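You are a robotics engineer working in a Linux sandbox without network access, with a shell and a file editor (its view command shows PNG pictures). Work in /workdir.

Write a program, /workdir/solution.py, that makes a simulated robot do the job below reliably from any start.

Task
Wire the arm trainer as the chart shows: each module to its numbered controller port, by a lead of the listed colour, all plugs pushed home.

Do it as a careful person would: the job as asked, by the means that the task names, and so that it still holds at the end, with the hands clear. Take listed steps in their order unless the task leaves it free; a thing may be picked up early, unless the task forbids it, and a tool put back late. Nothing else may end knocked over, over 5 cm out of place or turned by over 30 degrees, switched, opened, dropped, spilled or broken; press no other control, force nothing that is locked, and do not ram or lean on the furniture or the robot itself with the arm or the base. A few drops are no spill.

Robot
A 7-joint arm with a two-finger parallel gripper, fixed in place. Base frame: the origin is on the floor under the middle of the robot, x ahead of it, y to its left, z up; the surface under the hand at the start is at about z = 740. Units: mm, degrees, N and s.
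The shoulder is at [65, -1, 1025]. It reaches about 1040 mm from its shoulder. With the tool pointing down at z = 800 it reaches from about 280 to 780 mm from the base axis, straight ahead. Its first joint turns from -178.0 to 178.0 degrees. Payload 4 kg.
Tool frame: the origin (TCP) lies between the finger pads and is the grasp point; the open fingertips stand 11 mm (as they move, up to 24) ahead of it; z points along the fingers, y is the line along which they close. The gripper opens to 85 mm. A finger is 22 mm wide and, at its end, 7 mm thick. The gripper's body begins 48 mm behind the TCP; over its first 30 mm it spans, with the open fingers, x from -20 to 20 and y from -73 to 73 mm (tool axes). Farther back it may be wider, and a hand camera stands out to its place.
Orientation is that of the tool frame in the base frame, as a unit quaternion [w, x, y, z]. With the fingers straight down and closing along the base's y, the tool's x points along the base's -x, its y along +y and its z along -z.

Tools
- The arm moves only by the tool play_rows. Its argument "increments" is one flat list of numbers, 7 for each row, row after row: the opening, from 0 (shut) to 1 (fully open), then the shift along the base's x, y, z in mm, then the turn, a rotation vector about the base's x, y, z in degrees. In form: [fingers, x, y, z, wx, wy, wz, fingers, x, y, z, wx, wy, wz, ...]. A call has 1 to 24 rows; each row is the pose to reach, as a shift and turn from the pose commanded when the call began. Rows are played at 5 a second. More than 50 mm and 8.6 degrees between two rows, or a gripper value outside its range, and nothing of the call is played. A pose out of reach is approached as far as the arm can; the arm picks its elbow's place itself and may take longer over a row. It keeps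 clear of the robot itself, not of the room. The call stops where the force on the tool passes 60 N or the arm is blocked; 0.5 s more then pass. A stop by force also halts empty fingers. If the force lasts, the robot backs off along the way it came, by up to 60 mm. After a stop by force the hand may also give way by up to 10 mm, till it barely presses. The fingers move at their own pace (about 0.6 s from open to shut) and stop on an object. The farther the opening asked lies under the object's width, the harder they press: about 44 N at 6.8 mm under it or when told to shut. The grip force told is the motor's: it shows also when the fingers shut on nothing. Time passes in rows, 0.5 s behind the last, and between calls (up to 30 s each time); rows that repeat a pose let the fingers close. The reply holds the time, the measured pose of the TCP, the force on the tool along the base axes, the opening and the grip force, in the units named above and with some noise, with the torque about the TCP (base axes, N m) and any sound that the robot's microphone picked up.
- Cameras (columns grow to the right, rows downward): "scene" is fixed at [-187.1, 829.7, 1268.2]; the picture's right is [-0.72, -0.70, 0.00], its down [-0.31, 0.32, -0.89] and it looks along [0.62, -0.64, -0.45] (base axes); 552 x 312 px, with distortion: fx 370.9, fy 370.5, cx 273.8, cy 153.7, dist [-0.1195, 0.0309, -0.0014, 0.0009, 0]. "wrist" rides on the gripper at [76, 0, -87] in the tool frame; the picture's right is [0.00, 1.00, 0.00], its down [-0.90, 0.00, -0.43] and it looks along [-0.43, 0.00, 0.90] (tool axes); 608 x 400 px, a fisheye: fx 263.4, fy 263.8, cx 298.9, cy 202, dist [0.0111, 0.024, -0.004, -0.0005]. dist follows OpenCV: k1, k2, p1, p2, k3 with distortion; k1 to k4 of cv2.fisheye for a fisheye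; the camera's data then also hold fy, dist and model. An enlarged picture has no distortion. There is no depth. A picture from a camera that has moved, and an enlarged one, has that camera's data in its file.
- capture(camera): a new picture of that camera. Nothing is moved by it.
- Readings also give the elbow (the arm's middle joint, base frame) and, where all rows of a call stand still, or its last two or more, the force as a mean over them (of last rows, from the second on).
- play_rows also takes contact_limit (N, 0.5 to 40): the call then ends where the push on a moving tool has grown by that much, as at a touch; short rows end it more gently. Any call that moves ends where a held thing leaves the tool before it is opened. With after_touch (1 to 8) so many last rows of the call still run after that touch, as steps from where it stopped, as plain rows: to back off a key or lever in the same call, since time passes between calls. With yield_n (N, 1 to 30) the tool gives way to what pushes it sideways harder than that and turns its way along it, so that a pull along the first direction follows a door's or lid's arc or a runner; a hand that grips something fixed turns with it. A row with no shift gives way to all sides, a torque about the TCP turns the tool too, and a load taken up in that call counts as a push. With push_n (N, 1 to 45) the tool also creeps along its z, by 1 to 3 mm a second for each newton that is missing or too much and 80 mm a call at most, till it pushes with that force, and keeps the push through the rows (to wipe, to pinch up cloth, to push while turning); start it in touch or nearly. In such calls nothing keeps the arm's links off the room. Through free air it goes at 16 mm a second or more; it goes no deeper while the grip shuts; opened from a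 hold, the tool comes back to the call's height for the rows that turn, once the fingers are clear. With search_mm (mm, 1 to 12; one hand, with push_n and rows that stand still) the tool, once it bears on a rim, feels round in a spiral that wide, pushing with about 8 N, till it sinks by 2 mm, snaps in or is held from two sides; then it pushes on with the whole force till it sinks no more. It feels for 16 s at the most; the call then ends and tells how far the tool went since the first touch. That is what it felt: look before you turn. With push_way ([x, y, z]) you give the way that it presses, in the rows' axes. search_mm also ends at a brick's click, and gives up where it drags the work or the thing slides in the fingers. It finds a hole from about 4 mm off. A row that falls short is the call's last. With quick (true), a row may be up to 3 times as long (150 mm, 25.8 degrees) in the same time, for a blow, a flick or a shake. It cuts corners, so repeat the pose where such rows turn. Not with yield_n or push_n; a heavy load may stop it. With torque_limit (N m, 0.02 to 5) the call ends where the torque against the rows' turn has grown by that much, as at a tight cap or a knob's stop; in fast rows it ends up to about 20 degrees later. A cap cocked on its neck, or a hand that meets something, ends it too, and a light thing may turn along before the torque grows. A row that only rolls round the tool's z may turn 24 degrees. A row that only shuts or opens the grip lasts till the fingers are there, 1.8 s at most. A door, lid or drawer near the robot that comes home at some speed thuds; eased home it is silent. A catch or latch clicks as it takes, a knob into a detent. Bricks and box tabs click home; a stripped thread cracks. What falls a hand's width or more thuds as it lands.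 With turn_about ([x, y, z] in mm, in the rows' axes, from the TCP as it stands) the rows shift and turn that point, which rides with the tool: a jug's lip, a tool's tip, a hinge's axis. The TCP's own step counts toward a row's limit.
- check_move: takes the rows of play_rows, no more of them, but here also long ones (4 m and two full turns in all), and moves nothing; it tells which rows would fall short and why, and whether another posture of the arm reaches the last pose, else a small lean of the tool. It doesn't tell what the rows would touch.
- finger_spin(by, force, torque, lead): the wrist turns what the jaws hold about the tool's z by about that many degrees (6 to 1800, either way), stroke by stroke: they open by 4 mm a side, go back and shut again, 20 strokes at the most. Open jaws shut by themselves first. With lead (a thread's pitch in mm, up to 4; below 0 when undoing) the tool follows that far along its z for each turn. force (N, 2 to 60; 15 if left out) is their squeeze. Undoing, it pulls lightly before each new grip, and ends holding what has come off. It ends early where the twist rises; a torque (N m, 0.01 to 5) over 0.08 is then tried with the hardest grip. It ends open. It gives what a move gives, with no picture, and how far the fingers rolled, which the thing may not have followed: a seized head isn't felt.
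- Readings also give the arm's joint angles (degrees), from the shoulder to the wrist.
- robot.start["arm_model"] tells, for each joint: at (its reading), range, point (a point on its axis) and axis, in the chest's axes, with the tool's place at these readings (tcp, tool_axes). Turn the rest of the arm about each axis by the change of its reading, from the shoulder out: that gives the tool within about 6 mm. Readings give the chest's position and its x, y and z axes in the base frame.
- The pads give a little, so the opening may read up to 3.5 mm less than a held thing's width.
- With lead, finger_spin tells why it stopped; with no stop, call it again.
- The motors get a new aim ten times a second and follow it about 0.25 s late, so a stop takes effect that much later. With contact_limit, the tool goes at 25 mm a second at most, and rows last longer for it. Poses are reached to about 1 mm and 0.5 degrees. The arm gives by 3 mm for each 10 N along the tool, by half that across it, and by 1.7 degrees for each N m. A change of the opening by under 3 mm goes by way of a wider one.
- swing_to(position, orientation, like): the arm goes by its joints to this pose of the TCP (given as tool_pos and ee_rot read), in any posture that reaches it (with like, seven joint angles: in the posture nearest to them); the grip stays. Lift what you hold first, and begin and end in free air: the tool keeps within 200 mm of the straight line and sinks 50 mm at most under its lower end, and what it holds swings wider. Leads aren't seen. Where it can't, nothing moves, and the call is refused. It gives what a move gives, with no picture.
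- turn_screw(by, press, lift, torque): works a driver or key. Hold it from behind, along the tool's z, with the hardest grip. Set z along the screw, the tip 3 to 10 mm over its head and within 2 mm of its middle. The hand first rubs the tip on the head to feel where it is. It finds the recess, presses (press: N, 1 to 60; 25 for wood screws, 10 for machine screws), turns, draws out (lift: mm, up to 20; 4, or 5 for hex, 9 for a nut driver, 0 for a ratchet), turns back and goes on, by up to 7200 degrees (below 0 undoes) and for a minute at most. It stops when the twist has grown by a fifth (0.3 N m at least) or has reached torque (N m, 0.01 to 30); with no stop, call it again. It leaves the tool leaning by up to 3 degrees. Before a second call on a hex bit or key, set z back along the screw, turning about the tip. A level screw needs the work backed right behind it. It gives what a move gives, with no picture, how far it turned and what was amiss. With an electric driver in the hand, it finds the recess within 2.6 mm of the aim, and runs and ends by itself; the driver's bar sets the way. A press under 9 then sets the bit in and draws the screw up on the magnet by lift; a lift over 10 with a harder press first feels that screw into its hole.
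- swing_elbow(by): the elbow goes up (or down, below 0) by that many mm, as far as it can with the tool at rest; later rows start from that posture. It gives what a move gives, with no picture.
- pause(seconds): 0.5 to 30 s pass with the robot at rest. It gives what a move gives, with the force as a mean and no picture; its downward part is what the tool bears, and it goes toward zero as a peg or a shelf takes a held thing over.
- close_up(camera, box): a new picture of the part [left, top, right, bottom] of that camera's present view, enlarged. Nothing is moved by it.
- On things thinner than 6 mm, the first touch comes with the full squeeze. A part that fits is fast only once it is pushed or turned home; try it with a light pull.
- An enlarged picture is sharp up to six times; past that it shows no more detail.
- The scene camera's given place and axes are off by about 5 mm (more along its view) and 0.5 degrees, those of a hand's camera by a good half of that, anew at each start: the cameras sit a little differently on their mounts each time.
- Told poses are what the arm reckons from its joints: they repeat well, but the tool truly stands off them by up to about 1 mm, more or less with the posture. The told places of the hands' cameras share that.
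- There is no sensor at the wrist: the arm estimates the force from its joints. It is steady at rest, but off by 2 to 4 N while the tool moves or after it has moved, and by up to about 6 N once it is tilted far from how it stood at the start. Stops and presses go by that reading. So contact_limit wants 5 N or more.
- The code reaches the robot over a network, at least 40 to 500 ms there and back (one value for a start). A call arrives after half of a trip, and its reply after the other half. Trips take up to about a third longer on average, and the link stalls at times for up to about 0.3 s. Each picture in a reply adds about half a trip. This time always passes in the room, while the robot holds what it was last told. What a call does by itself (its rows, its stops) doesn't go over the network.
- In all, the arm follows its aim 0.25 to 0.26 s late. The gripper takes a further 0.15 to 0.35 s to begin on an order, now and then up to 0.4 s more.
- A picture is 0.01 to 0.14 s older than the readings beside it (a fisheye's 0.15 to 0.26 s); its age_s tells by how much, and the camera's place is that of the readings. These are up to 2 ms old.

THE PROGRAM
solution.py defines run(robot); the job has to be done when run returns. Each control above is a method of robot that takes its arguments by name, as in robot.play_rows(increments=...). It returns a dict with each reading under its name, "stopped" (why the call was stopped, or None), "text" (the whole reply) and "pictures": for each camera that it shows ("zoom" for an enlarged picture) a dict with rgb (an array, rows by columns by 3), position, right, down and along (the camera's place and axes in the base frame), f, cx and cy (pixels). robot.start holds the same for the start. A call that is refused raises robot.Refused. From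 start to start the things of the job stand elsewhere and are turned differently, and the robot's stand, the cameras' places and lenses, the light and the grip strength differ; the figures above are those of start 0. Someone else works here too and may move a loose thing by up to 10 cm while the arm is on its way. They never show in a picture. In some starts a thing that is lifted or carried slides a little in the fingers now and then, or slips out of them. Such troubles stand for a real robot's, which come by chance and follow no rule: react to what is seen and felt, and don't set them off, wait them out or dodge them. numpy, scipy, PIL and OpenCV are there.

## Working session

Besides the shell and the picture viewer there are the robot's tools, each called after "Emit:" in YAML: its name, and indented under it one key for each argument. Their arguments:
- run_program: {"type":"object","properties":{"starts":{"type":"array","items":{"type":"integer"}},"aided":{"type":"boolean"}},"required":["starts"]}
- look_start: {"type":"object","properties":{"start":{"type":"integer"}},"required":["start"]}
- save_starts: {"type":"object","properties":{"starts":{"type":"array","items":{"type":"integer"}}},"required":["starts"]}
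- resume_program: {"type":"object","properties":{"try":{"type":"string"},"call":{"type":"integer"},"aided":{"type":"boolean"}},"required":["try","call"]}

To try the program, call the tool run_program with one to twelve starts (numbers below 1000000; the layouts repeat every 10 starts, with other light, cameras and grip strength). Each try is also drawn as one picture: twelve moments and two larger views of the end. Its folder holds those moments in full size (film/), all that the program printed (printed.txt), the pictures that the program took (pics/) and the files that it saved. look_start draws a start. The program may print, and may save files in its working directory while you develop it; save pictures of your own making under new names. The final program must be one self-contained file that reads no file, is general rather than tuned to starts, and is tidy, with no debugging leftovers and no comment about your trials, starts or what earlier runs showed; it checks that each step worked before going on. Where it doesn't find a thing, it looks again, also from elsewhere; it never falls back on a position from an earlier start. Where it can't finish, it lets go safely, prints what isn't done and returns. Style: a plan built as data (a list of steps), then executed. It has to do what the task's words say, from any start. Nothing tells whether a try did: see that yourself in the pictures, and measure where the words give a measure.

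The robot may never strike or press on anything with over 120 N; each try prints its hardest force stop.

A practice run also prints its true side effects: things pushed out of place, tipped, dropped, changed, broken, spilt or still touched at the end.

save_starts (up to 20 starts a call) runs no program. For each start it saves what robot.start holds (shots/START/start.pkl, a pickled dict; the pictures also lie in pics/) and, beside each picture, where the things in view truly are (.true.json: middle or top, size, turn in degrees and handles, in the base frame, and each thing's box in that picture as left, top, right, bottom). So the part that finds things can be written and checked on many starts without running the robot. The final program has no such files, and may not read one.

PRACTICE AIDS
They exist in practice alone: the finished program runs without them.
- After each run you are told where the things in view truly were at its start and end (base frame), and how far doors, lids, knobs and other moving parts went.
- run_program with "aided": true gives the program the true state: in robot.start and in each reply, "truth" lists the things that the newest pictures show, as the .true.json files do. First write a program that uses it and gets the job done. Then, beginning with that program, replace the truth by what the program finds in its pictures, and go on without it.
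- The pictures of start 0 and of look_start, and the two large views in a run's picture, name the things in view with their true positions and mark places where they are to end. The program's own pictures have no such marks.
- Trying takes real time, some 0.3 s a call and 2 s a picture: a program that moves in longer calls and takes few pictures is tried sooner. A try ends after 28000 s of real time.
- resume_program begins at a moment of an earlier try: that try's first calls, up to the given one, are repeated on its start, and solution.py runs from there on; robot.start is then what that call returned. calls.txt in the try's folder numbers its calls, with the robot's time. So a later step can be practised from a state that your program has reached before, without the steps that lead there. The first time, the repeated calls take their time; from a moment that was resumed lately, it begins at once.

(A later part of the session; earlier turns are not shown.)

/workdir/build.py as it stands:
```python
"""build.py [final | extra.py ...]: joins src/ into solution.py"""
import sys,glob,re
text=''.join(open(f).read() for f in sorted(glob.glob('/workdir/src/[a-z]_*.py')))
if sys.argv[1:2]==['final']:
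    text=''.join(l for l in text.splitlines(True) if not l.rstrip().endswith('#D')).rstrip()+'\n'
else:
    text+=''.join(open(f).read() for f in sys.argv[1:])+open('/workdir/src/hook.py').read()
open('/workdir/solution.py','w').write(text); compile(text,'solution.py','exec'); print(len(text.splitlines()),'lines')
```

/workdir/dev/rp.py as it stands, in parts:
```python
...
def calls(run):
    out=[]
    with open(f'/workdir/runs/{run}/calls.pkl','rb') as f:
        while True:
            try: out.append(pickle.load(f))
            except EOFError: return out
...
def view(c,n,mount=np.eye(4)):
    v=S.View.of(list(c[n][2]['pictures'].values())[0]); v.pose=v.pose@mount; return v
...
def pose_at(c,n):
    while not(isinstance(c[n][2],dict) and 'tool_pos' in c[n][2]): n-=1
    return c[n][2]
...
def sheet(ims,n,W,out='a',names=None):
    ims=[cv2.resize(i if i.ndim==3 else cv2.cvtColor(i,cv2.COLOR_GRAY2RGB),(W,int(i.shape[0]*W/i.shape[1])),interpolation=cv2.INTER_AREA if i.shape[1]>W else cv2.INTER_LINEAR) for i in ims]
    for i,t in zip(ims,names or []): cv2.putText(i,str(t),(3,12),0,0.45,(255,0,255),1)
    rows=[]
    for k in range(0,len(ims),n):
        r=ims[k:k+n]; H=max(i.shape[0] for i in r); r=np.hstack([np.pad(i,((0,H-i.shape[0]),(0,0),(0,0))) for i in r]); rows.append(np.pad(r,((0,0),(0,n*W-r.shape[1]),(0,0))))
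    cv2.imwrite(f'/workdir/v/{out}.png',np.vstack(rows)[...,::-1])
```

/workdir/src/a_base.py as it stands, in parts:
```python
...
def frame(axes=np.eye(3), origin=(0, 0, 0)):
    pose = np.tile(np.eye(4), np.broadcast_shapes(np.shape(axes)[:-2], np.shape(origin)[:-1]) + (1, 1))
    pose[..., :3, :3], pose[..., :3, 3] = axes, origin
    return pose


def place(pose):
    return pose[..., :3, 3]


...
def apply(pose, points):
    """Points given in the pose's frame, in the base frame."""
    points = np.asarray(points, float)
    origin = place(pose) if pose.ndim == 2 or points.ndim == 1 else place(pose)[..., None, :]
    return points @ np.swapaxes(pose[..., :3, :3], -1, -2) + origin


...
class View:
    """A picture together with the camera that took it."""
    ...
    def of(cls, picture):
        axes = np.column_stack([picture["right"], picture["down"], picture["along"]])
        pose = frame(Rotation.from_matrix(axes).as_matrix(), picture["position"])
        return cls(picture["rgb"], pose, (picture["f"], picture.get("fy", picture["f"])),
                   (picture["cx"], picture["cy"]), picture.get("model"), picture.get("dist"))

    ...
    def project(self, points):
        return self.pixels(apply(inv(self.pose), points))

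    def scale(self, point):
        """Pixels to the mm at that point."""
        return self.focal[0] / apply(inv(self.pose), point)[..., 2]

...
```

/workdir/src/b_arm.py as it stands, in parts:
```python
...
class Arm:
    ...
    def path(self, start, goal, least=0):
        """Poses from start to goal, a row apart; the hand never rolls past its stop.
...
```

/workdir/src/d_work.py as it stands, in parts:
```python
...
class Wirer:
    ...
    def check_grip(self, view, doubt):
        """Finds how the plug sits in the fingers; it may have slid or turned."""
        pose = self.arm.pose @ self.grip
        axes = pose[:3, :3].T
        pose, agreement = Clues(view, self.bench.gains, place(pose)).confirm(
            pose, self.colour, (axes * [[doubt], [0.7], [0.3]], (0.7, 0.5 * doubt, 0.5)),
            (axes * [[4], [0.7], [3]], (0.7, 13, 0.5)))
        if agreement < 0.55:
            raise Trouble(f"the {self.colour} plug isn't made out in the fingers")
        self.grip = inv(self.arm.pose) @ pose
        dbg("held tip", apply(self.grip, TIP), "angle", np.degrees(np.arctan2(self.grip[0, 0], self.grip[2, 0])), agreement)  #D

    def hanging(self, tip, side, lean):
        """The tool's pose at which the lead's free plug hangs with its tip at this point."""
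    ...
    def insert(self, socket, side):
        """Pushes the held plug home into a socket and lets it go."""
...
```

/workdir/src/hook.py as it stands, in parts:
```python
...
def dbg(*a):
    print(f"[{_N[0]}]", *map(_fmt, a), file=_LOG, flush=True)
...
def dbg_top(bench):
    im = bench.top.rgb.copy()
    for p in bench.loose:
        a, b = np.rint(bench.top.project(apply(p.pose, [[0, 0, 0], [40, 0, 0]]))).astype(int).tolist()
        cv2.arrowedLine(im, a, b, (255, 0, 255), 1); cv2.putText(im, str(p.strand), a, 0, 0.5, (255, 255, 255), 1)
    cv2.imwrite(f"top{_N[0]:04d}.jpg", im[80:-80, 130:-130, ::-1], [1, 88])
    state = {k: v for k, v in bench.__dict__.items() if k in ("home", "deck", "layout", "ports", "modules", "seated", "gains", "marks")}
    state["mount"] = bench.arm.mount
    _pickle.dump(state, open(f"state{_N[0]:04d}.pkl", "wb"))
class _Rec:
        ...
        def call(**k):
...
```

```bash
cd /workdir; for s in 20 23; do grep -v '   \.\. ' runs/011_start$s/log.txt | cut -c1-220; echo; done
```

```text
[13] mount [2.17, -0.39, 2.85] [0.16, -0.25, -0.3] deck [536.72, 264.75, 780.18] -46.09
[15] felt -0.38 [537.1, 264.7, 803.6]
[16] mount [2.15, -0.43, 2.65] [0.13, -0.25, -0.31] deck [536.73, 264.75, 779.8] -46.08
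[17] SWING [450.6, 181.9, 1065.9] from [450.6, 181.9, 1065.9] [135.4, -29.7, 85.1, 99.7, 32.9, 68.4, -11.7]
[21] deck [-0.0, 0.0, 0.0] -0.00 marks 1091
[24] likeness [0.23, 0.94, 0.93, 0.93, 0.91, 0.94, 0.94, 0.96, 0.91, 0.63] next [0.42, 0.6, 0.63, 0.52, 0.72, 0.85, 0.55, 0.85, 0.78, 0.3]
[24] likeness [0.76, 0.89, 0.85, 0.92, 0.89, 0.93, 0.95, 0.93, 0.92, 0.91] next [0.11, 0.24, 0.24, 0.33, 0.19, 0.25, 0.36, 0.42, 0.05, 0.24]
[24] PLAN ['8 ', '1 ', '5 ', '6 ', '7 ', '2 ', '3 ', '10', '4 ', '9 ']
[24] STEP row 8 of the chart (green lead) [[-25.0, -107.0, 0.0], [0.0, -21.0, 0.0]] [[275.0, 91.0, -24.0], [275.0, 53.0, -24.0]]
[26] fit near [-0.13, -1.04, 0.0] [0.0, 0.0, 0.35] 1.04 far [1.47, -1.03, 2.28] [0.3, -1.98, 0.33] 1.06
[26] pick green [274.86, 53.66, -24.0] head 179.67 grasp 27 43.20 0.00 1.00 30.02 pitch -0.00
[30] options [7.7, 1.6]
[30] lay at [355.14, 68.96, -24.0] head 16.08
[35] put at [270.3, 67.35, -24.0] head -178.92
[43] deck [0.21, 0.02, 0.0] 0.00 marks 604
[45] fit near [0.6, -0.16, 0.0] [0.0, 0.0, 0.66] 1.25 far [0.56, -0.14, 0.1] [0.67, 0.0, 0.71] 1.25
[45] pick green [376.99, 63.86, -24.0] head 43.90 grasp 5 -2.95 0.00 1.00 16.46 pitch 0.00
[49] fit near [0.44, 0.25, -0.06] [0.24, 0.13, 0.38] 1.05 far [0.44, 0.25, -0.03] [0.49, 0.1, 0.46] 1.05
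[49] held tip [11.7, -0.43, 47.33] angle 34.69 1.05
[50] spots [(4.7, [-25.0, -107.0, 0.0]), (9.6, [0.0, -21.0, 0.0])]
[50] side 300 want -116.79 10.57
[50] lay at [25.18, 3.29, 6.0] head 16.08
[57] fit near [0.81, 0.1, 0.08] [-0.29, -0.1, 0.43] 1.01 far [0.97, 0.11, -0.31] [-0.11, -0.67, 0.42] 1.01
[57] held tip [12.27, -0.74, 47.93] angle 34.80 1.01
[57] ring 4 [-25.0, -107.0, 0.0] [[-0.9, -0.17, -0.7]]
[59] depth 8.93 offset (0, 0) off [0.4, 0.25, -8.93]
[60] push True 14.38 [-1.4, 0.9, 11.2]
[61] home [0.11, 0.2, -14.37]
[64] SWING [450.4, 183.0, 1066.6] from [450.4, 183.0, 1066.6] [-33.6, 45.2, -105.7, 96.8, -128.8, -82.2, 151.7]
[68] deck [0.09, -0.26, 0.0] -0.03 marks 512
[68] CRASH Traceback (most recent call last):
  File "solution.py", line 1541, in run
    try: _run(_Rec(robot))
         ~~~~^^^^^^^^^^^^^
  File "solution.py", line 1493, in run
    wirer.connect(step)
    ~~~~~~~~~~~~~^^^^^^
  File "solution.py", line 1438, in connect
    self.bench.look()
    ~~~~~~~~~~~~~~~^^
  File "solution.py", line 825, in look
    dbg_top(self)  #D
    ~~~~~~~^^^^^^
  File "solution.py", line 1522, in dbg_top
    _pickle.dump(state, open(f"state{_N[0]:04d}.pkl", "wb"))
    ~~~~~~~~~~~~^^^^^^^^^^^^^^^^^^^^^^^^^^^^^^^^^^^^^^^^^^^^
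_pickle.PicklingError: Can't pickle <class '<run_path>.Plug'>: import of module '<run_path>' failed

[68] END cpu 21.56 real 296.54

[13] mount [3.14, 1.72, -6.46] [0.11, 0.21, 0.18] deck [598.75, 192.54, 781.52] -44.43
[15] felt -1.52 [598.9, 192.6, 803.8]
[16] mount [3.05, 1.52, -7.35] [-0.02, 0.22, 0.19] deck [598.75, 192.56, 780.0] -44.47
[20] deck [0.0, 0.0, 0.0] 0.00 marks 1072
[23] likeness [0.19, 0.94, 0.9, 0.9, 0.9, 0.92, 0.95, 0.97, 0.89, 0.56] next [0.41, 0.62, 0.66, 0.49, 0.71, 0.83, 0.54, 0.84, 0.77, 0.32]
[23] likeness [0.71, 0.93, 0.92, 0.85, 0.85, 0.94, 0.95, 0.92, 0.96, 0.93] next [0.12, 0.24, 0.24, 0.36, 0.13, 0.25, 0.36, 0.4, 0.06, 0.24]
[23] PLAN ['8 ', '1 ', '5 ', '6 ', '7 ', '2 ', '3 ', '10', '4 ', '9 ']
[23] STEP row 8 of the chart (green lead) [[-25.0, -108.0, 0.0], [0.0, -21.0, 0.0]] [[276.0, 91.0, -24.0], [276.0, 53.0, -24.0]]
[25] fit near [1.16, 0.99, 0.0] [0.0, 0.0, 0.59] 1.14 far [1.15, 1.0, 0.1] [2.52, 0.98, 0.56] 1.18
[25] pick green [274.39, 52.32, -24.0] head -179.86 grasp 90 44.50 0.00 1.00 27.45 pitch -0.00
[29] options [4.7, 0.8]
[29] lay at [357.1, 75.88, -24.0] head 14.47
[34] put at [263.69, 68.26, -24.0] head -120.53
[39] SWING [515.4, 105.5, 1066.3] from [515.4, 105.5, 1066.3] [136.1, -51.9, 71.9, 92.2, 54.0, 87.3, -13.3]
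[43] deck [-0.2, 0.34, 0.0] 0.00 marks 602
[45] fit near [-0.77, -3.58, 0.0] [0.0, 0.0, 0.35] 1.14 far [-0.52, -3.46, -0.94] [-1.6, 0.33, 0.51] 1.21
[45] pick green [380.79, 126.79, -24.0] head -3.17 grasp 9 5.28 0.00 1.00 16.46 pitch 0.00
[49] fit near [4.94, 0.58, 0.04] [0.01, -0.51, 0.67] 0.94 far [2.47, 0.37, 4.75] [-0.89, -1.4, 1.62] 1.13
[49] held tip [16.48, -1.14, 45.15] angle 36.66 1.13
[50] spots [(5.1, [-25.0, -108.0, 0.0]), (9.6, [0.0, -21.0, 0.0])]
[50] side 250 want -120.72 6.33
[50] lay at [34.09, -6.32, 6.0] head -0.54
[57] fit near [1.92, -1.09, 0.14] [0.02, -0.38, -0.24] 1.03 far [1.81, -1.13, 0.35] [-0.13, -0.88, -0.2] 1.06
[57] held tip [17.91, -0.0, 46.51] angle 37.04 1.03
[57] TROUBLE the plug has slid too far in the fingers
[58] put at [25.69, 2.25, 6.0] head -30.54
[68] deck [-0.35, 0.43, 0.0] -0.04 marks 547
[70] fit near [0.44, -0.49, 0.0] [0.0, 0.0, -0.19] 1.00 far [-0.53, -0.59, 2.9] [-0.2, 3.84, 0.31] 1.19
[70] pick green [26.84, 11.78, 8.9] head -47.70 grasp 12 0.86 0.00 4.00 25.05 pitch 3.84
[74] fit near [3.4, 0.06, -0.02] [0.47, -2.04, 1.61] 1.03 far [3.73, 0.1, -0.82] [0.15, -3.64, 1.35] 1.07
[74] held tip [16.86, -0.81, 48.36] angle 42.40 1.03
[75] spots [(5.1, [-25.0, -108.0, 0.0]), (9.6, [0.0, -21.0, 0.0])]
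[75] side 240 want -120.82 0.00
[75] lay at [34.24, -6.38, 6.0] head -0.49
[82] fit near [1.74, -0.58, 0.3] [0.06, -0.47, -0.39] 0.92 far [2.68, -0.62, -1.48] [0.21, -9.83, -0.28] 1.11
[82] held tip [20.73, -0.09, 47.95] angle 52.23 1.11
[82] ring 6 [-25.0, -108.0, 0.0] [[0.21, 0.52, -0.7]]
[84] depth 0.95 offset (0, 0) off [-0.6, -0.0, -0.95]
[87] fit near [0.15, 0.27, 0.13] [0.08, -0.07, -0.24] 1.03 far [0.13, 0.26, 0.23] [0.11, 0.24, -0.09] 1.04
[87] held tip [20.95, -0.24, 47.91] angle 52.29 1.03
[87] ring 6 [-25.0, -108.0, 0.0] [[-0.26, 0.96, -0.7]]
[89] depth 1.67 offset (2.6, 0) off [-0.16, 0.35, -1.67]
[92] fit near [-0.18, -0.31, 0.06] [0.46, -0.1, -0.05] 1.02 far [-0.17, -0.37, -0.04] [0.48, -0.02, 0.05] 1.03
[92] held tip [20.86, 0.09, 47.73] angle 52.38 1.02
[92] ring 6 [-25.0, -108.0, 0.0] [[-0.77, 0.62, -0.7]]
[94] depth 0.50 offset (-2.6, 0) off [-0.24, -0.41, -0.5]
[97] fit near [-0.42, 0.23, -0.09] [-0.2, 0.33, -0.26] 1.01 far [-0.67, 0.19, 0.36] [0.12, 5.13, -0.18] 1.12
[97] held tip [19.0, -0.05, 48.87] angle 47.25 1.12
[97] ring 6 [-25.0, -108.0, 0.0] [[-0.82, 0.82, -0.7]]
[99] depth -0.10 offset (0, 0) off [0.15, 0.24, 0.1]
[102] fit near [0.32, -0.31, 0.02] [0.41, -0.07, 0.23] 1.05 far [0.39, -0.32, -0.36] [0.43, -0.59, 0.34] 1.05
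[102] held tip [19.27, 0.15, 49.05] angle 47.33 1.05
[102] ring 6 [-25.0, -108.0, 0.0] [[-0.4, 0.5, -0.7]]
[104] depth 0.22 offset (5.2, 0) off [-0.01, 0.04, -0.22]
[107] fit near [-0.21, 0.21, 0.01] [-0.14, -0.04, -0.33] 0.99 far [-0.16, 0.31, -0.05] [0.67, -0.3, 0.02] 1.01
[107] held tip [19.13, 0.1, 48.88] angle 47.36 0.99
[107] ring 6 [-25.0, -108.0, 0.0] [[0.03, 0.98, -0.7]]
[109] depth -0.37 offset (-5.2, 0) off [0.41, -0.68, 0.37]
[112] fit near [0.12, 0.22, 0.02] [0.08, -0.04, 0.27] 1.02 far [0.13, 0.25, -0.03] [0.88, -0.17, 0.39] 1.05
[112] held tip [19.26, -0.24, 48.92] angle 47.41 1.02
[112] ring 6 [-25.0, -108.0, 0.0] [[-0.51, 0.87, -0.7]]
[114] depth 0.15 offset (0, 2.4) off [-0.03, 0.12, -0.15]
[117] fit near [0.16, -0.1, -0.03] [0.36, 0.01, 0.08] 1.05 far [0.19, -0.1, -0.18] [0.79, -0.12, 0.12] 1.07
[117] held tip [19.34, -0.18, 49.06] angle 47.40 1.05
[117] ring 6 [-25.0, -108.0, 0.0] [[0.02, 0.45, -0.7]]
[119] depth 0.45 offset (0, -2.4) off [0.23, 0.08, -0.45]
[121] TROUBLE the plug doesn't go in
[122] put at [-25.22, -14.35, 6.0] head -30.49
[132] deck [0.13, 0.46, 0.0] -0.02 marks 513
[134] fit near [-0.92, -0.96, 0.0] [0.0, 0.0, 0.39] 0.71 far [-1.57, -1.01, 4.82] [33.9, -4.29, 1.57] 1.17
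[134] pick green [-25.05, -11.09, 10.82] head -38.76 grasp 10 0.71 1.82 5.37 21.15 pitch -4.50
[137] OPENING 16.40
[141] fit near [0.1, 0.12, -0.01] [0.6, -0.35, -0.27] 0.95 far [0.51, 0.16, -1.3] [1.04, -2.01, -0.32] 0.99
[141] held tip [10.55, 0.01, 49.4] angle 40.35 0.95
[142] spots [(5.1, [-25.0, -108.0, 0.0]), (9.6, [0.0, -21.0, 0.0])]
[142] side 240 want -120.55 3.46
[142] lay at [33.76, -6.42, 6.0] head -0.51
[149] fit near [1.1, -0.21, -0.16] [-0.02, 0.08, 0.39] 0.99 far [1.71, -0.15, -2.13] [0.11, -2.54, 0.48] 1.10
[149] held tip [10.94, -0.06, 51.28] angle 42.90 1.10
[149] ring 6 [-25.0, -108.0, 0.0] [[-1.88, 0.57, -0.7]]
[151] depth -0.08 offset (0, 0) off [-0.2, 0.13, 0.08]
[154] fit near [-0.02, -0.08, -0.03] [-0.09, 0.01, -0.21] 1.05 far [0.05, -0.08, -0.35] [-0.05, -0.35, -0.22] 1.05
[154] held tip [10.89, 0.11, 51.29] angle 42.89 1.05
[154] ring 6 [-25.0, -108.0, 0.0] [[-1.07, 0.43, -0.7]]
[156] depth 7.73 offset (2.6, 0) off [0.09, -0.4, -7.73]
[157] push True 13.64 [-4.5, -1.4, 10.1]
[158] home [-0.2, -0.11, -13.63]
[164] deck [-0.17, 0.27, 0.0] -0.07 marks 569
[164] CRASH Traceback (most recent call last):
  File "solution.py", line 1541, in run
    try: _run(_Rec(robot))
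         ~~~~^^^^^^^^^^^^^
  File "solution.py", line 1493, in run
    wirer.connect(step)
    ~~~~~~~~~~~~~^^^^^^
  File "solution.py", line 1438, in connect
    self.bench.look()
    ~~~~~~~~~~~~~~~^^
  File "solution.py", line 825, in look
    dbg_top(self)  #D
    ~~~~~~~^^^^^^
  File "solution.py", line 1522, in dbg_top
    _pickle.dump(state, open(f"state{_N[0]:04d}.pkl", "wb"))
    ~~~~~~~~~~~~^^^^^^^^^^^^^^^^^^^^^^^^^^^^^^^^^^^^^^^^^^^^
_pickle.PicklingError: Can't pickle <class '<run_path>.Plug'>: import of module '<run_path>' failed

[164] END cpu 38.78 real 634.59
```

```bash
cd /workdir; sed -i 's/    state\["mount"\] = bench.arm.mount/    state["mount"] = bench.arm.mount; state["seated"] = {k: tuple(p) for k, p in bench.seated.items()}/' src/hook.py; cat dev/rp.py; sed -n '/^def contour/,$p' src/a_base.py; grep -n "^[A-Z_, ]* = " src/a_base.py | head -60
```

```text
"""offline helpers: S = the built solution, calls(run) = recorded calls"""
import sys,os,pickle,numpy as np,cv2
os.makedirs('/tmp/rp',exist_ok=True); os.chdir('/tmp/rp'); sys.path.insert(0,'/workdir')
import solution as S
from numpy.linalg import inv,norm
np.set_printoptions(precision=2,suppress=True,linewidth=200)
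def calls(run):
    out=[]
    with open(f'/workdir/runs/{run}/calls.pkl','rb') as f:
        while True:
            try: out.append(pickle.load(f))
            except EOFError: return out
def state(run,n=None):
    fs=sorted(f for f in os.listdir(f'/workdir/runs/{run}') if f.startswith('state') and (n is None or int(f[5:9])<=n))
    return pickle.load(open(f'/workdir/runs/{run}/{fs[-1]}','rb'))
def view(c,n,mount=np.eye(4)):
    v=S.View.of(list(c[n][2]['pictures'].values())[0]); v.pose=v.pose@mount; return v
class Fake:
    class Refused(Exception): pass
    def __init__(s,c,at=0): s.c=c; s.start=c[0][2]; s.i=at
    def __getattr__(s,name):
        def f(**k):
            s.i+=1
            while s.c[s.i][0]!=name: s.i+=1
            return s.c[s.i][2]
        return f
def pose_at(c,n):
    while not(isinstance(c[n][2],dict) and 'tool_pos' in c[n][2]): n-=1
    return c[n][2]
def bench_at(run,n,c=None):
    """the bench as it was after the look that ended with call n"""
    c=c or calls(run); b=S.Bench.__new__(S.Bench); b.arm=S.Arm(Fake(c,n-3)); st=state(run,n); b.arm.mount=st.pop('mount'); b.__dict__.update(st)
    b.arm.take(pose_at(c,n)); b.arm.move=lambda *a,**k:None; b.arm.unwind=lambda:None
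    b.look(); return b
def sheet(ims,n,W,out='a',names=None):
    ims=[cv2.resize(i if i.ndim==3 else cv2.cvtColor(i,cv2.COLOR_GRAY2RGB),(W,int(i.shape[0]*W/i.shape[1])),interpolation=cv2.INTER_AREA if i.shape[1]>W else cv2.INTER_LINEAR) for i in ims]
    for i,t in zip(ims,names or []): cv2.putText(i,str(t),(3,12),0,0.45,(255,0,255),1)
    rows=[]
    for k in range(0,len(ims),n):
        r=ims[k:k+n]; H=max(i.shape[0] for i in r); r=np.hstack([np.pad(i,((0,H-i.shape[0]),(0,0),(0,0))) for i in r]); rows.append(np.pad(r,((0,0),(0,n*W-r.shape[1]),(0,0))))
    cv2.imwrite(f'/workdir/v/{out}.png',np.vstack(rows)[...,::-1])
def contour(eye):
    """The edges of a plug as they show from each of these places in its frame.

    Gives points, the way the edge runs at each, the way to its coloured side, and their weights.
    """
    core, parts = BODY - ROUNDING - [0, 0.05, 0.05], []
    behind = eye[:, :1] < -BODY[0]
    for axis, count, weight in ((AHEAD, 6, 0.6), (ASIDE, 5, 1.0), (UP, 5, 1.0)):
        for sign in (-1, 1):
            corner = 0
            for _ in range(2):
                outward = sign * unit(np.cross(axis, eye - corner))
                corner = np.sign(outward) * core
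            points = (corner + ROUNDING * outward)[:, None] + np.outer(np.linspace(-1, 1, count), axis * core)
            across = (points * unit(np.cross(AHEAD, eye))[:, None]).sum(-1)
            hidden = behind & (points[..., 0] < -11) & (abs(across) < 4)
            parts.append((*np.broadcast_arrays(points, axis, -outward[:, None]), weight * ~hidden))
    along, radius, slope, weight, coloured, angle = ROUND_EDGES.T[..., None]
    angle = np.arctan2(eye[:, None, 2:], eye[:, None, 1:2]) + np.radians(angle)
    outward = np.cos(angle) * ASIDE + np.sin(angle) * UP
    runs = np.where(np.isnan(slope), np.cross(AHEAD, outward), AHEAD + slope * outward)
    parts.append((*np.broadcast_arrays(along * AHEAD + radius * outward, runs, coloured * AHEAD),
                  weight.T * (behind | (coloured.T < 1))))
    return [np.concatenate(part, 1) for part in zip(*parts)]


def edge_map(rgb, blur):
    """Each pixel's edge as cosine and sine of twice its direction; faint edges count like strong ones."""
    image = cv2.GaussianBlur(np.sqrt(rgb.astype(np.float32) + 4), (0, 0), blur)
    image -= 0.5 * image.mean(2, keepdims=True)
    dx, dy = blur * cv2.Sobel(image, -1, 1, 0), blur * cv2.Sobel(image, -1, 0, 1)
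    xx, yy, xy = (dx * dx).sum(2), (dy * dy).sum(2), (dx * dy).sum(2)
    return np.dstack([yy - xx, -2 * xy]) / (morph(xx + yy, cv2.MORPH_DILATE, 2 * blur) + 0.4)[..., None]


class Clues:
    """The edges and colours of a picture, to which plugs are fitted."""

    def __init__(self, view, gains, point):
        scale = float(view.scale(point))
        self.view, self.tints = view, tints(view.rgb, gains, slack=8)
        self.shade = np.log(cv2.GaussianBlur(view.rgb.max(2).astype(np.float32), (0, 0), 0.4 * scale) + 10)
        blurs = sorted({max(blur, 0.7 / scale) for blur in (0.7, 0.35, 0.17)}, reverse=True)
        self.levels = [(blur, edge_map(view.rgb, blur * scale)) for blur in blurs]

    def agreement(self, poses, colour, level=-1):
        """How well plugs at these poses agree with the picture; about 1 for a clear one."""
        (blur, edges), tint = self.levels[level], self.tints[colour]
        local = inv(self.view.pose) @ poses

        def pixels(points):
            return self.view.pixels(apply(local, points))

        points, runs, inward, weights = contour(place(inv(local)))
        at = pixels(points)
        runs, reach = pixels(points + runs) - at, (pixels(points + inward) - at) * (0.35 + 1.5 * blur)
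        weights = weights * norm(runs, axis=-1)
        cos, sin = np.moveaxis(unit(runs), -1, 0)
        match = (pick_out(edges, at) * np.dstack([cos * cos - sin * sin, 2 * cos * sin])).sum(-1)
        step = pick_out(tint, at + reach) - pick_out(tint, at - reach)
        match *= np.where(inward.any(-1), np.clip(0.15 + 2.5 * step, 0, 1), 1)
        filled = np.clip(2 * pick_out(tint, pixels(PATCHES[None, :, :3])) - 0.6, 0, 1) @ PATCHES[:, 3]
        gleam = np.tanh(2 * pick_out(self.shade, pixels(PIN_AND_BOOT[None])) @ np.sign(PIN_AND_BOOT[:, 0]) / 3)
        return (match * weights).sum(1) / weights.sum(1) + 0.3 * filled + 0.1 * gleam

    def fit(self, pose, colour, shifts, turns, effort=80):
        """The best pose for a plug near the given one, and its agreement.

        shifts are three vectors, and turns three angles about the plug's axes, by which it may well be off.
        """
        chance = np.random.default_rng(0)

        def posed(x):
            return shifted(pose @ frame(turn(x[..., 3:] * turns)), x[..., :3] @ shifts)

        trials = chance.normal(size=(40 * effort, 6))
        for level, (blur, _) in enumerate(self.levels):
            for _ in range(5):
                merit = self.agreement(posed(trials), colour, level) - 0.006 * (trials ** 2).sum(1)
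                best = trials[np.argsort(-merit)[:effort]]
                a, b, c = best[chance.integers(effort, size=(3, 8 * effort))]
                trials = np.vstack([best, a + 0.6 * (b - c) + chance.normal(0, 0.02 * blur, a.shape)])
        found = posed(best[:1])
        return found[0], self.agreement(found, colour)[0]

    def confirm(self, pose, colour, narrow, wide):
        """Fits a plug within narrow bounds, unless the picture clearly asks for the wide ones."""
        (near, fair), (far, better) = self.fit(pose, colour, *narrow, effort=30), self.fit(pose, colour, *wide)
        dbg("fit near", apply(inv(pose), place(near)), turn_between(frame(), inv(pose) @ near), fair, "far", apply(inv(pose), place(far)), turn_between(frame(), inv(pose) @ far), better)  #D
        return (far, better) if better > fair + 0.08 else (near, fair)
21:AHEAD, ASIDE, UP = np.eye(3)
22:TABLE_Z = 740.0
25:BODY = np.array([13.0, 6.0, 6.0])       # half sizes of a plug's body
26:ROUNDING = 2.1                          # radius of its edges
27:TIP = np.array([27.0, 0.0, 0.0])        # end of the pin
28:BOOT = np.array([-21.0, 0.0, 0.0])      # where the cable leaves the plug
29:PIN = 14.0
30:PLUG_HEIGHT = 36.0                      # of a seated plug
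31:CABLE = 285.0
32:BEND = 17.0                             # radius in which a cable sags
35:COLOURS = {"red": (-12, 12, 0, 2, 0.34, 170),
42:SOCKETS = 20
43:DECK = 30.0                             # tops of the controller and the modules
44:RING_DEPTH = 0.7                        # a socket's ring shows this far under the deck
45:MAT = (-437, 437, -183, 183)
46:PLATE = (-220, 220, -160, 160)
47:CONTROLLER = (-98, 98, -50, 50)
48:MODULE = (-80, 20, -40, 24)             # from its socket, as are the next two
49:MODULE_PART = (-76, -22, -16, 24)
50:MODULE_LABEL = (-79, 19, -39, -18)
53:STROKE = 85.0
54:FINGERTIP = 23.8                        # ahead of the TCP when nearly shut
55:PAD = 11.0                              # half a finger's width
56:AJAR = 25.0                             # the opening with which a plug is approached and left
58:UNFIT = 100.0                           # a pose that costs this much can't be used
267:ROUND_EDGES = np.array([(*edge, angle) for *edge, angles in [
278:PATCHES = np.vstack([grid((-9, -3, 3, 9), (-2.5, 2.5), (0,), (0.125,)), [[-23.5, 0, 0, 0.15]],
280:PIN_AND_BOOT = grid((19, 21.5, 24, -16.5, -18, -19.5), (0,), (0,))
281:REVERSED = frame(euler("Z", 180))
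```

```bash
cd /workdir; sed -i 's/b.__dict__.update(st)$/b.__dict__.update(st); b.seated={k:S.Plug(*p) for k,p in b.seated.items()}/' dev/rp.py; grep -n "def overlay" -A16 dev/ef.py | head -40; cat > dev/t.py <<'E'
import sys; sys.path.insert(0,'/workdir/dev')
from rp import *
c=calls('011_start23')
ns=[45,49,57,70,74,82,97,141,149]
sheet([view(c,n).rgb for n in ns],5,300,names=ns)
for n in range(44,58):
    r=c[n][2]
    print(n,c[n][0],r.get('opening'),r.get('finger_force'),r.get('force'),r.get('stopped'))
E
python dev/t.py
```

```text
71:def overlay(v,res,box=None):
72-    a,e=res[2][0],res[3][0]; lo=np.maximum(a.min(0)-25,0).astype(int); hi=(a.max(0)+25).astype(int)
73-    im=cv2.resize(v.rgb[lo[1]:hi[1],lo[0]:hi[0]],None,fx=2,fy=2)
74-    for p,q in zip(a,e):
75-        if q==q: cv2.circle(im,tuple(np.rint(((p-lo)*2+0.5)*8).astype(int).tolist()),16,(255,0,255) if q>0.4 else (255,255,0),-1,cv2.LINE_AA,3)
76-    return im
77-def tool_at(c,n):
78-    r=pose_at(c,n); return frame(S.Rotation.from_quat(np.roll(r['ee_rot'],-1)).as_matrix(),r['tool_pos'])
79-def picks(run):
80-    import re
81-    out=[]
82-    for l in open(f'/workdir/runs/{run}/log.txt'):
83-        m=re.match(r'\[(\d+)\] pick (\w+) (\[.*?\]) head (\S+) grasp (\d+)',l)
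84-        if m: out.append((int(m[1]),m[2],np.array(eval(m[3])),float(m[4]),int(m[5])))
85-    return out
44 play_rows 33.9 0.1 [-0.6, -2.2, 0.5] None
45 close_up None None None None
46 play_rows 33.9 0.1 [0.0, -0.3, 2.7] None
47 play_rows 33.9 0.0 [-1.2, -0.9, 2.9] None
48 play_rows 12.1 26.6 [-2.2, 0.3, 3.6] None
49 close_up None None None None
50 play_rows 12.1 26.4 [-0.8, -1.2, 2.5] None
51 play_rows 12.1 26.0 [-2.2, -2.6, 2.2] None
52 play_rows 12.1 27.4 [0.2, 0.3, 2.6] None
53 play_rows 12.1 26.8 [-0.3, 1.0, 2.0] None
54 play_rows 12.1 26.5 [-1.9, -0.5, 3.1] None
55 play_rows 12.1 26.5 [0.0, 1.0, 2.1] None
56 play_rows 12.1 26.8 [-1.8, -0.5, 2.8] None
57 close_up None None None None
```

View /workdir/v/a.png

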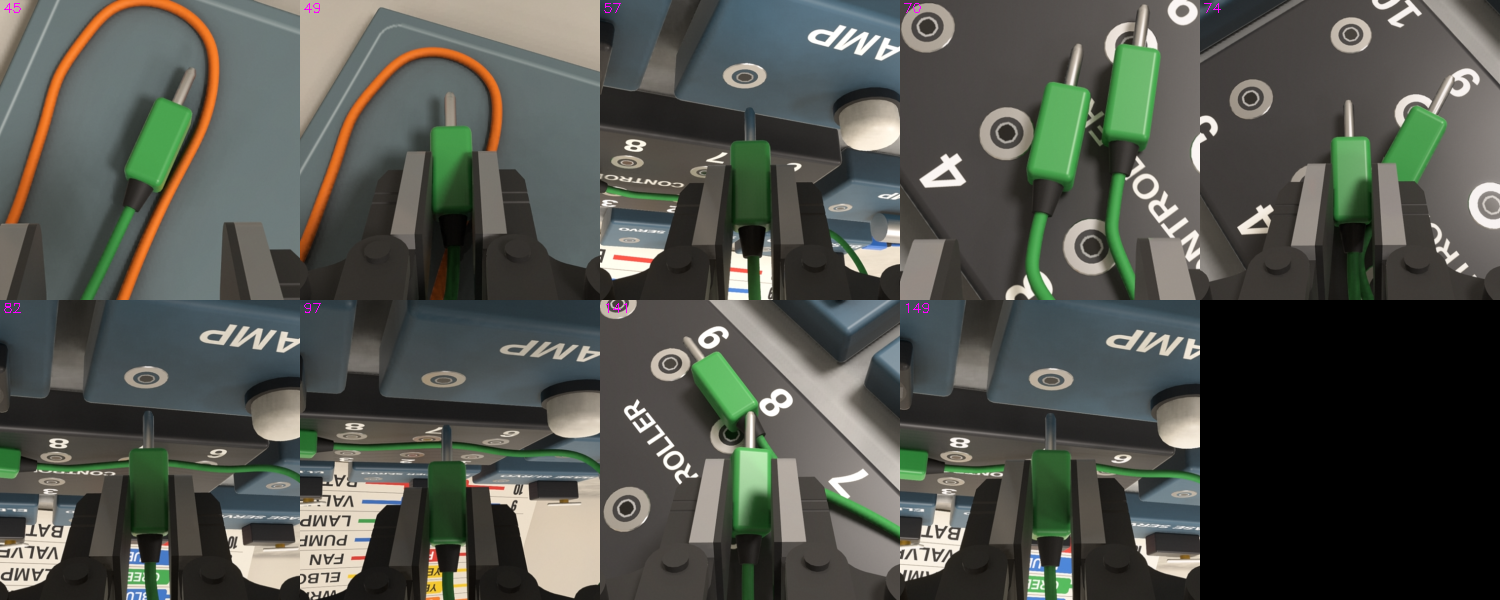

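```bash
cd /workdir; cat > dev/t.py <<'E'
import sys; sys.path.insert(0,'/workdir/dev')
from rp import *
def tool_at(c,n):
    r=pose_at(c,n); return S.frame(S.Rotation.from_quat(np.roll(r['ee_rot'],-1)).as_matrix(),r['tool_pos'])
for run,ns in (('011_start20',[49,57]),('011_start23',[45,49,57,70,74,82,87,92,97,102,107,141,149,154])):
  c=calls(run)
  for n in ns:
    T=tool_at(c,n)
    ts=[t for t in c[n][2]['truth'] if 'green plug' in t['name']]
    if not ts: print(n,[t['name'] for t in c[n][2]['truth']]); continue
    t=min(ts,key=lambda t:norm(np.array(t['centre'])-S.apply(T,[0,0,25])))
    print(n,S.apply(inv(T),np.array(t['centre'],float)),'lean',np.degrees(np.arccos(-T[2,2])).round(1),{k:v for k,v in t.items() if k not in('name','box')})
E
python dev/t.py
```

```text
49 ['orange lead', 'orange plug', 'orange plug', 'orange lead', 'orange plug', 'yellow lead', 'yellow plug', 'yellow plug', 'yellow lead', 'yellow plug', 'blue lead', 'blue plug', 'blue plug', 'blue lead', 'blue plug', 'green lead']
57 ['orange lead', 'orange plug', 'orange plug', 'orange lead', 'orange plug', 'yellow lead', 'yellow plug', 'yellow plug', 'yellow lead', 'yellow plug', 'blue lead', 'blue plug', 'blue plug', 'blue lead', 'blue plug', 'green lead']
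45 ['orange lead', 'orange plug', 'orange plug', 'orange lead', 'orange plug', 'orange plug', 'yellow lead', 'yellow plug', 'yellow plug', 'yellow lead', 'yellow plug', 'yellow plug', 'blue lead', 'blue plug', 'blue plug', 'blue lead']
49 ['orange lead', 'orange plug', 'orange plug', 'orange lead', 'orange plug', 'orange plug', 'yellow lead', 'yellow plug', 'yellow plug', 'yellow lead', 'yellow plug', 'yellow plug', 'blue lead', 'blue plug', 'blue plug', 'blue lead']
57 ['orange lead', 'orange plug', 'orange plug', 'orange lead', 'orange plug', 'orange plug', 'yellow lead', 'yellow plug', 'yellow plug', 'yellow lead', 'yellow plug', 'yellow plug', 'blue lead', 'blue plug', 'blue plug', 'blue lead']
70 ['orange lead', 'orange plug', 'orange plug', 'orange lead', 'orange plug', 'orange plug', 'yellow lead', 'yellow plug', 'yellow plug', 'yellow lead', 'yellow plug', 'yellow plug', 'blue lead', 'blue plug', 'blue plug', 'blue lead']
74 ['orange lead', 'orange plug', 'orange plug', 'orange lead', 'orange plug', 'orange plug', 'yellow lead', 'yellow plug', 'yellow plug', 'yellow lead', 'yellow plug', 'yellow plug', 'blue lead', 'blue plug', 'blue plug', 'blue lead']
82 ['orange lead', 'orange plug', 'orange plug', 'orange lead', 'orange plug', 'orange plug', 'yellow lead', 'yellow plug', 'yellow plug', 'yellow lead', 'yellow plug', 'yellow plug', 'blue lead', 'blue plug', 'blue plug', 'blue lead']
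87 ['orange lead', 'orange plug', 'orange plug', 'orange lead', 'orange plug', 'orange plug', 'yellow lead', 'yellow plug', 'yellow plug', 'yellow lead', 'yellow plug', 'yellow plug', 'blue lead', 'blue plug', 'blue plug', 'blue lead']
92 ['orange lead', 'orange plug', 'orange plug', 'orange lead', 'orange plug', 'orange plug', 'yellow lead', 'yellow plug', 'yellow plug', 'yellow lead', 'yellow plug', 'yellow plug', 'blue lead', 'blue plug', 'blue plug', 'blue lead']
97 ['orange lead', 'orange plug', 'orange plug', 'orange lead', 'orange plug', 'orange plug', 'yellow lead', 'yellow plug', 'yellow plug', 'yellow lead', 'yellow plug', 'yellow plug', 'blue lead', 'blue plug', 'blue plug', 'blue lead']
102 ['orange lead', 'orange plug', 'orange plug', 'orange lead', 'orange plug', 'orange plug', 'yellow lead', 'yellow plug', 'yellow plug', 'yellow lead', 'yellow plug', 'yellow plug', 'blue lead', 'blue plug', 'blue plug', 'blue lead']
107 ['orange lead', 'orange plug', 'orange plug', 'orange lead', 'orange plug', 'orange plug', 'yellow lead', 'yellow plug', 'yellow plug', 'yellow lead', 'yellow plug', 'yellow plug', 'blue lead', 'blue plug', 'blue plug', 'blue lead']
141 ['orange lead', 'orange plug', 'orange plug', 'orange lead', 'orange plug', 'orange plug', 'yellow lead', 'yellow plug', 'yellow plug', 'yellow lead', 'yellow plug', 'yellow plug', 'blue lead', 'blue plug', 'blue plug', 'blue lead']
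149 ['orange lead', 'orange plug', 'orange plug', 'orange lead', 'orange plug', 'orange plug', 'yellow lead', 'yellow plug', 'yellow plug', 'yellow lead', 'yellow plug', 'yellow plug', 'blue lead', 'blue plug', 'blue plug', 'blue lead']
154 ['orange lead', 'orange plug', 'orange plug', 'orange lead', 'orange plug', 'orange plug', 'yellow lead', 'yellow plug', 'yellow plug', 'yellow lead', 'yellow plug', 'yellow plug', 'blue lead', 'blue plug', 'blue plug', 'blue lead']
```

```bash
cd /workdir; python - <<'E'
import sys; sys.path.insert(0,'/workdir/dev')
from rp import *
c=calls('011_start23')
print(c[57][2]['truth'][1]); print(c[57][2]['truth'][0]); print(c[0][2]['pictures']['scene'].keys())
E
sed -n '/^class View/,/^def white_balance/p' src/a_base.py; sed -n '/^ROUND_EDGES/,/^REVERSED/p' src/a_base.py
```

```text
{'name': 'orange plug', 'centre': [443.0, 421.0, 756.0], 'size': [12.0, 12.0, 48.0], 'yaw': -37.0, 'tilt': 90, 'foot_top_z': [750.0, 762.0]}
{'name': 'orange lead', 'centre': [389.0, 501.0, 753.0], 'corners': [[336.0, 533.0, 752.0], [427.0, 436.0, 756.0], [454.0, 463.0, 756.0], [356.0, 553.0, 752.0]], 'top_z': 756.0}
dict_keys(['position', 'right', 'down', 'along', 'f', 'cx', 'cy', 'fy', 'dist', 'model', 'age_s', 'rgb'])
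class View:
    """A picture together with the camera that took it."""

    def __init__(self, rgb, pose, focal, centre, model=None, dist=None):
        self.rgb, self.pose, self.model, self.dist = rgb, pose, model, dist
        self.focal, self.centre = np.array(focal, float), np.array(centre, float)

    @classmethod
    def of(cls, picture):
        axes = np.column_stack([picture["right"], picture["down"], picture["along"]])
        pose = frame(Rotation.from_matrix(axes).as_matrix(), picture["position"])
        return cls(picture["rgb"], pose, (picture["f"], picture.get("fy", picture["f"])),
                   (picture["cx"], picture["cy"]), picture.get("model"), picture.get("dist"))

    def pixels(self, local):
        """Where points given in the camera's frame appear."""
        if self.model == "fisheye":
            radius = norm(local[..., :2], axis=-1, keepdims=True) + 1e-9
            angle = np.arctan2(radius, local[..., 2:])
            plane = local[..., :2] / radius * angle * np.polyval([*self.dist[3::-1], 1], angle ** 2)
        else:
            plane = local[..., :2] / np.maximum(local[..., 2:], 1e-3)
            if self.dist is not None:
                k1, k2, _, _, k3 = self.dist
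                squared = np.minimum((plane ** 2).sum(-1, keepdims=True), 1.5)
                plane = plane * np.polyval([k3, k2, k1, 1], squared)
        return plane * self.focal + self.centre

    def project(self, points):
        return self.pixels(apply(inv(self.pose), points))

    def scale(self, point):
        """Pixels to the mm at that point."""
        return self.focal[0] / apply(inv(self.pose), point)[..., 2]

    def on_level(self, pixels, z):
        """The points at height z that the pixels of an undistorted picture show."""
        plane = (np.asarray(pixels) - self.centre) / self.focal
        ray = np.concatenate([plane, np.ones_like(plane[..., :1])], -1) @ self.pose[:3, :3].T
        return place(self.pose) + ray * ((z - self.pose[2, 3]) / ray[..., 2])[..., None]

    def sample(self, points, image=None):
        """The picture (or an image that matches it) at a two-dimensional array of points."""
        return pick_out(self.rgb if image is None else image, self.project(points))


def white_balance(rgb):
ROUND_EDGES = np.array([(*edge, angle) for *edge, angles in [
    (26.75, 0.7, np.nan, 2.0, 0, (-25, 25)),
    (25.65, 1.2, -0.45, 1.0, 0, (-90, 90)),
    (23.5, 1.7, 0.0, 0.6, 0, (-90, 90)),
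    (20.0, 1.7, 0.0, 0.6, 0, (-90, 90)),
    (-13.0, 3.9, np.nan, 1.2, 1, (-45, -15, 15, 45)),
    (-16.5, 3.3, 0.17, 0.6, 0, (-90, 90)),
    (-19.5, 2.8, 0.17, 0.6, 0, (-90, 90)),
    (-21.0, 1.9, np.nan, 1.5, -1, (-25, 25))] for angle in angles])

# Points of a plug, and how much it counts that they have its colour.
PATCHES = np.vstack([grid((-9, -3, 3, 9), (-2.5, 2.5), (0,), (0.125,)), [[-23.5, 0, 0, 0.15]],
                     grid((-19, -17.5, 20, 24), (0,), (0,), (-0.25,))])
PIN_AND_BOOT = grid((19, 21.5, 24, -16.5, -18, -19.5), (0,), (0,))
REVERSED = frame(euler("Z", 180))
```

```bash
cd /workdir; cat >> src/hook.py <<'E'
def dbg_grip(w):
    if "truth" not in w.arm.robot.start or w.colour not in ("orange", "yellow"): return
    held = w.arm.pose @ w.grip
    sv = View.of(w.arm.robot.start["pictures"]["scene"]); px = sv.project(place(held)); h = 70 * sv.scale(place(held))
    try: r = w.arm.call("close_up", camera="scene", box=[int(max(px[0] - h, 0)), int(max(px[1] - h, 0)), int(min(px[0] + h, 552)), int(min(px[1] + h, 312))])
    except Trouble: return
    ts = [t for t in r["truth"] if t["name"] == w.colour + " plug"]
    if ts:
        t = min(ts, key=lambda t: norm(np.array(t["centre"]) - place(held)))
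        dbg("   TRUE", apply(inv(held), np.array(t["centre"], float)) - [3, 0, 0], "tilt", t["tilt"], "est", np.degrees(np.arccos(-held[2, 0])), "force", w.arm.reply["finger_force"])
E
python - <<'E'
import re
p='/workdir/src/d_work.py'; s=open(p).read()
s=s.replace('''self.grip[2, 0])), agreement)  #D
''','''self.grip[2, 0])), agreement)  #D
        dbg_grip(self)  #D
''')
open(p,'w').write(s)
E
cat > dev/oy.py <<'E'
_mp = make_plan
def make_plan(bench, wiring):
    return [s for s in _mp(bench, wiring) if s.colour in ("orange", "yellow")]
E
python build.py dev/oy.py
```

```text
1564 lines
```

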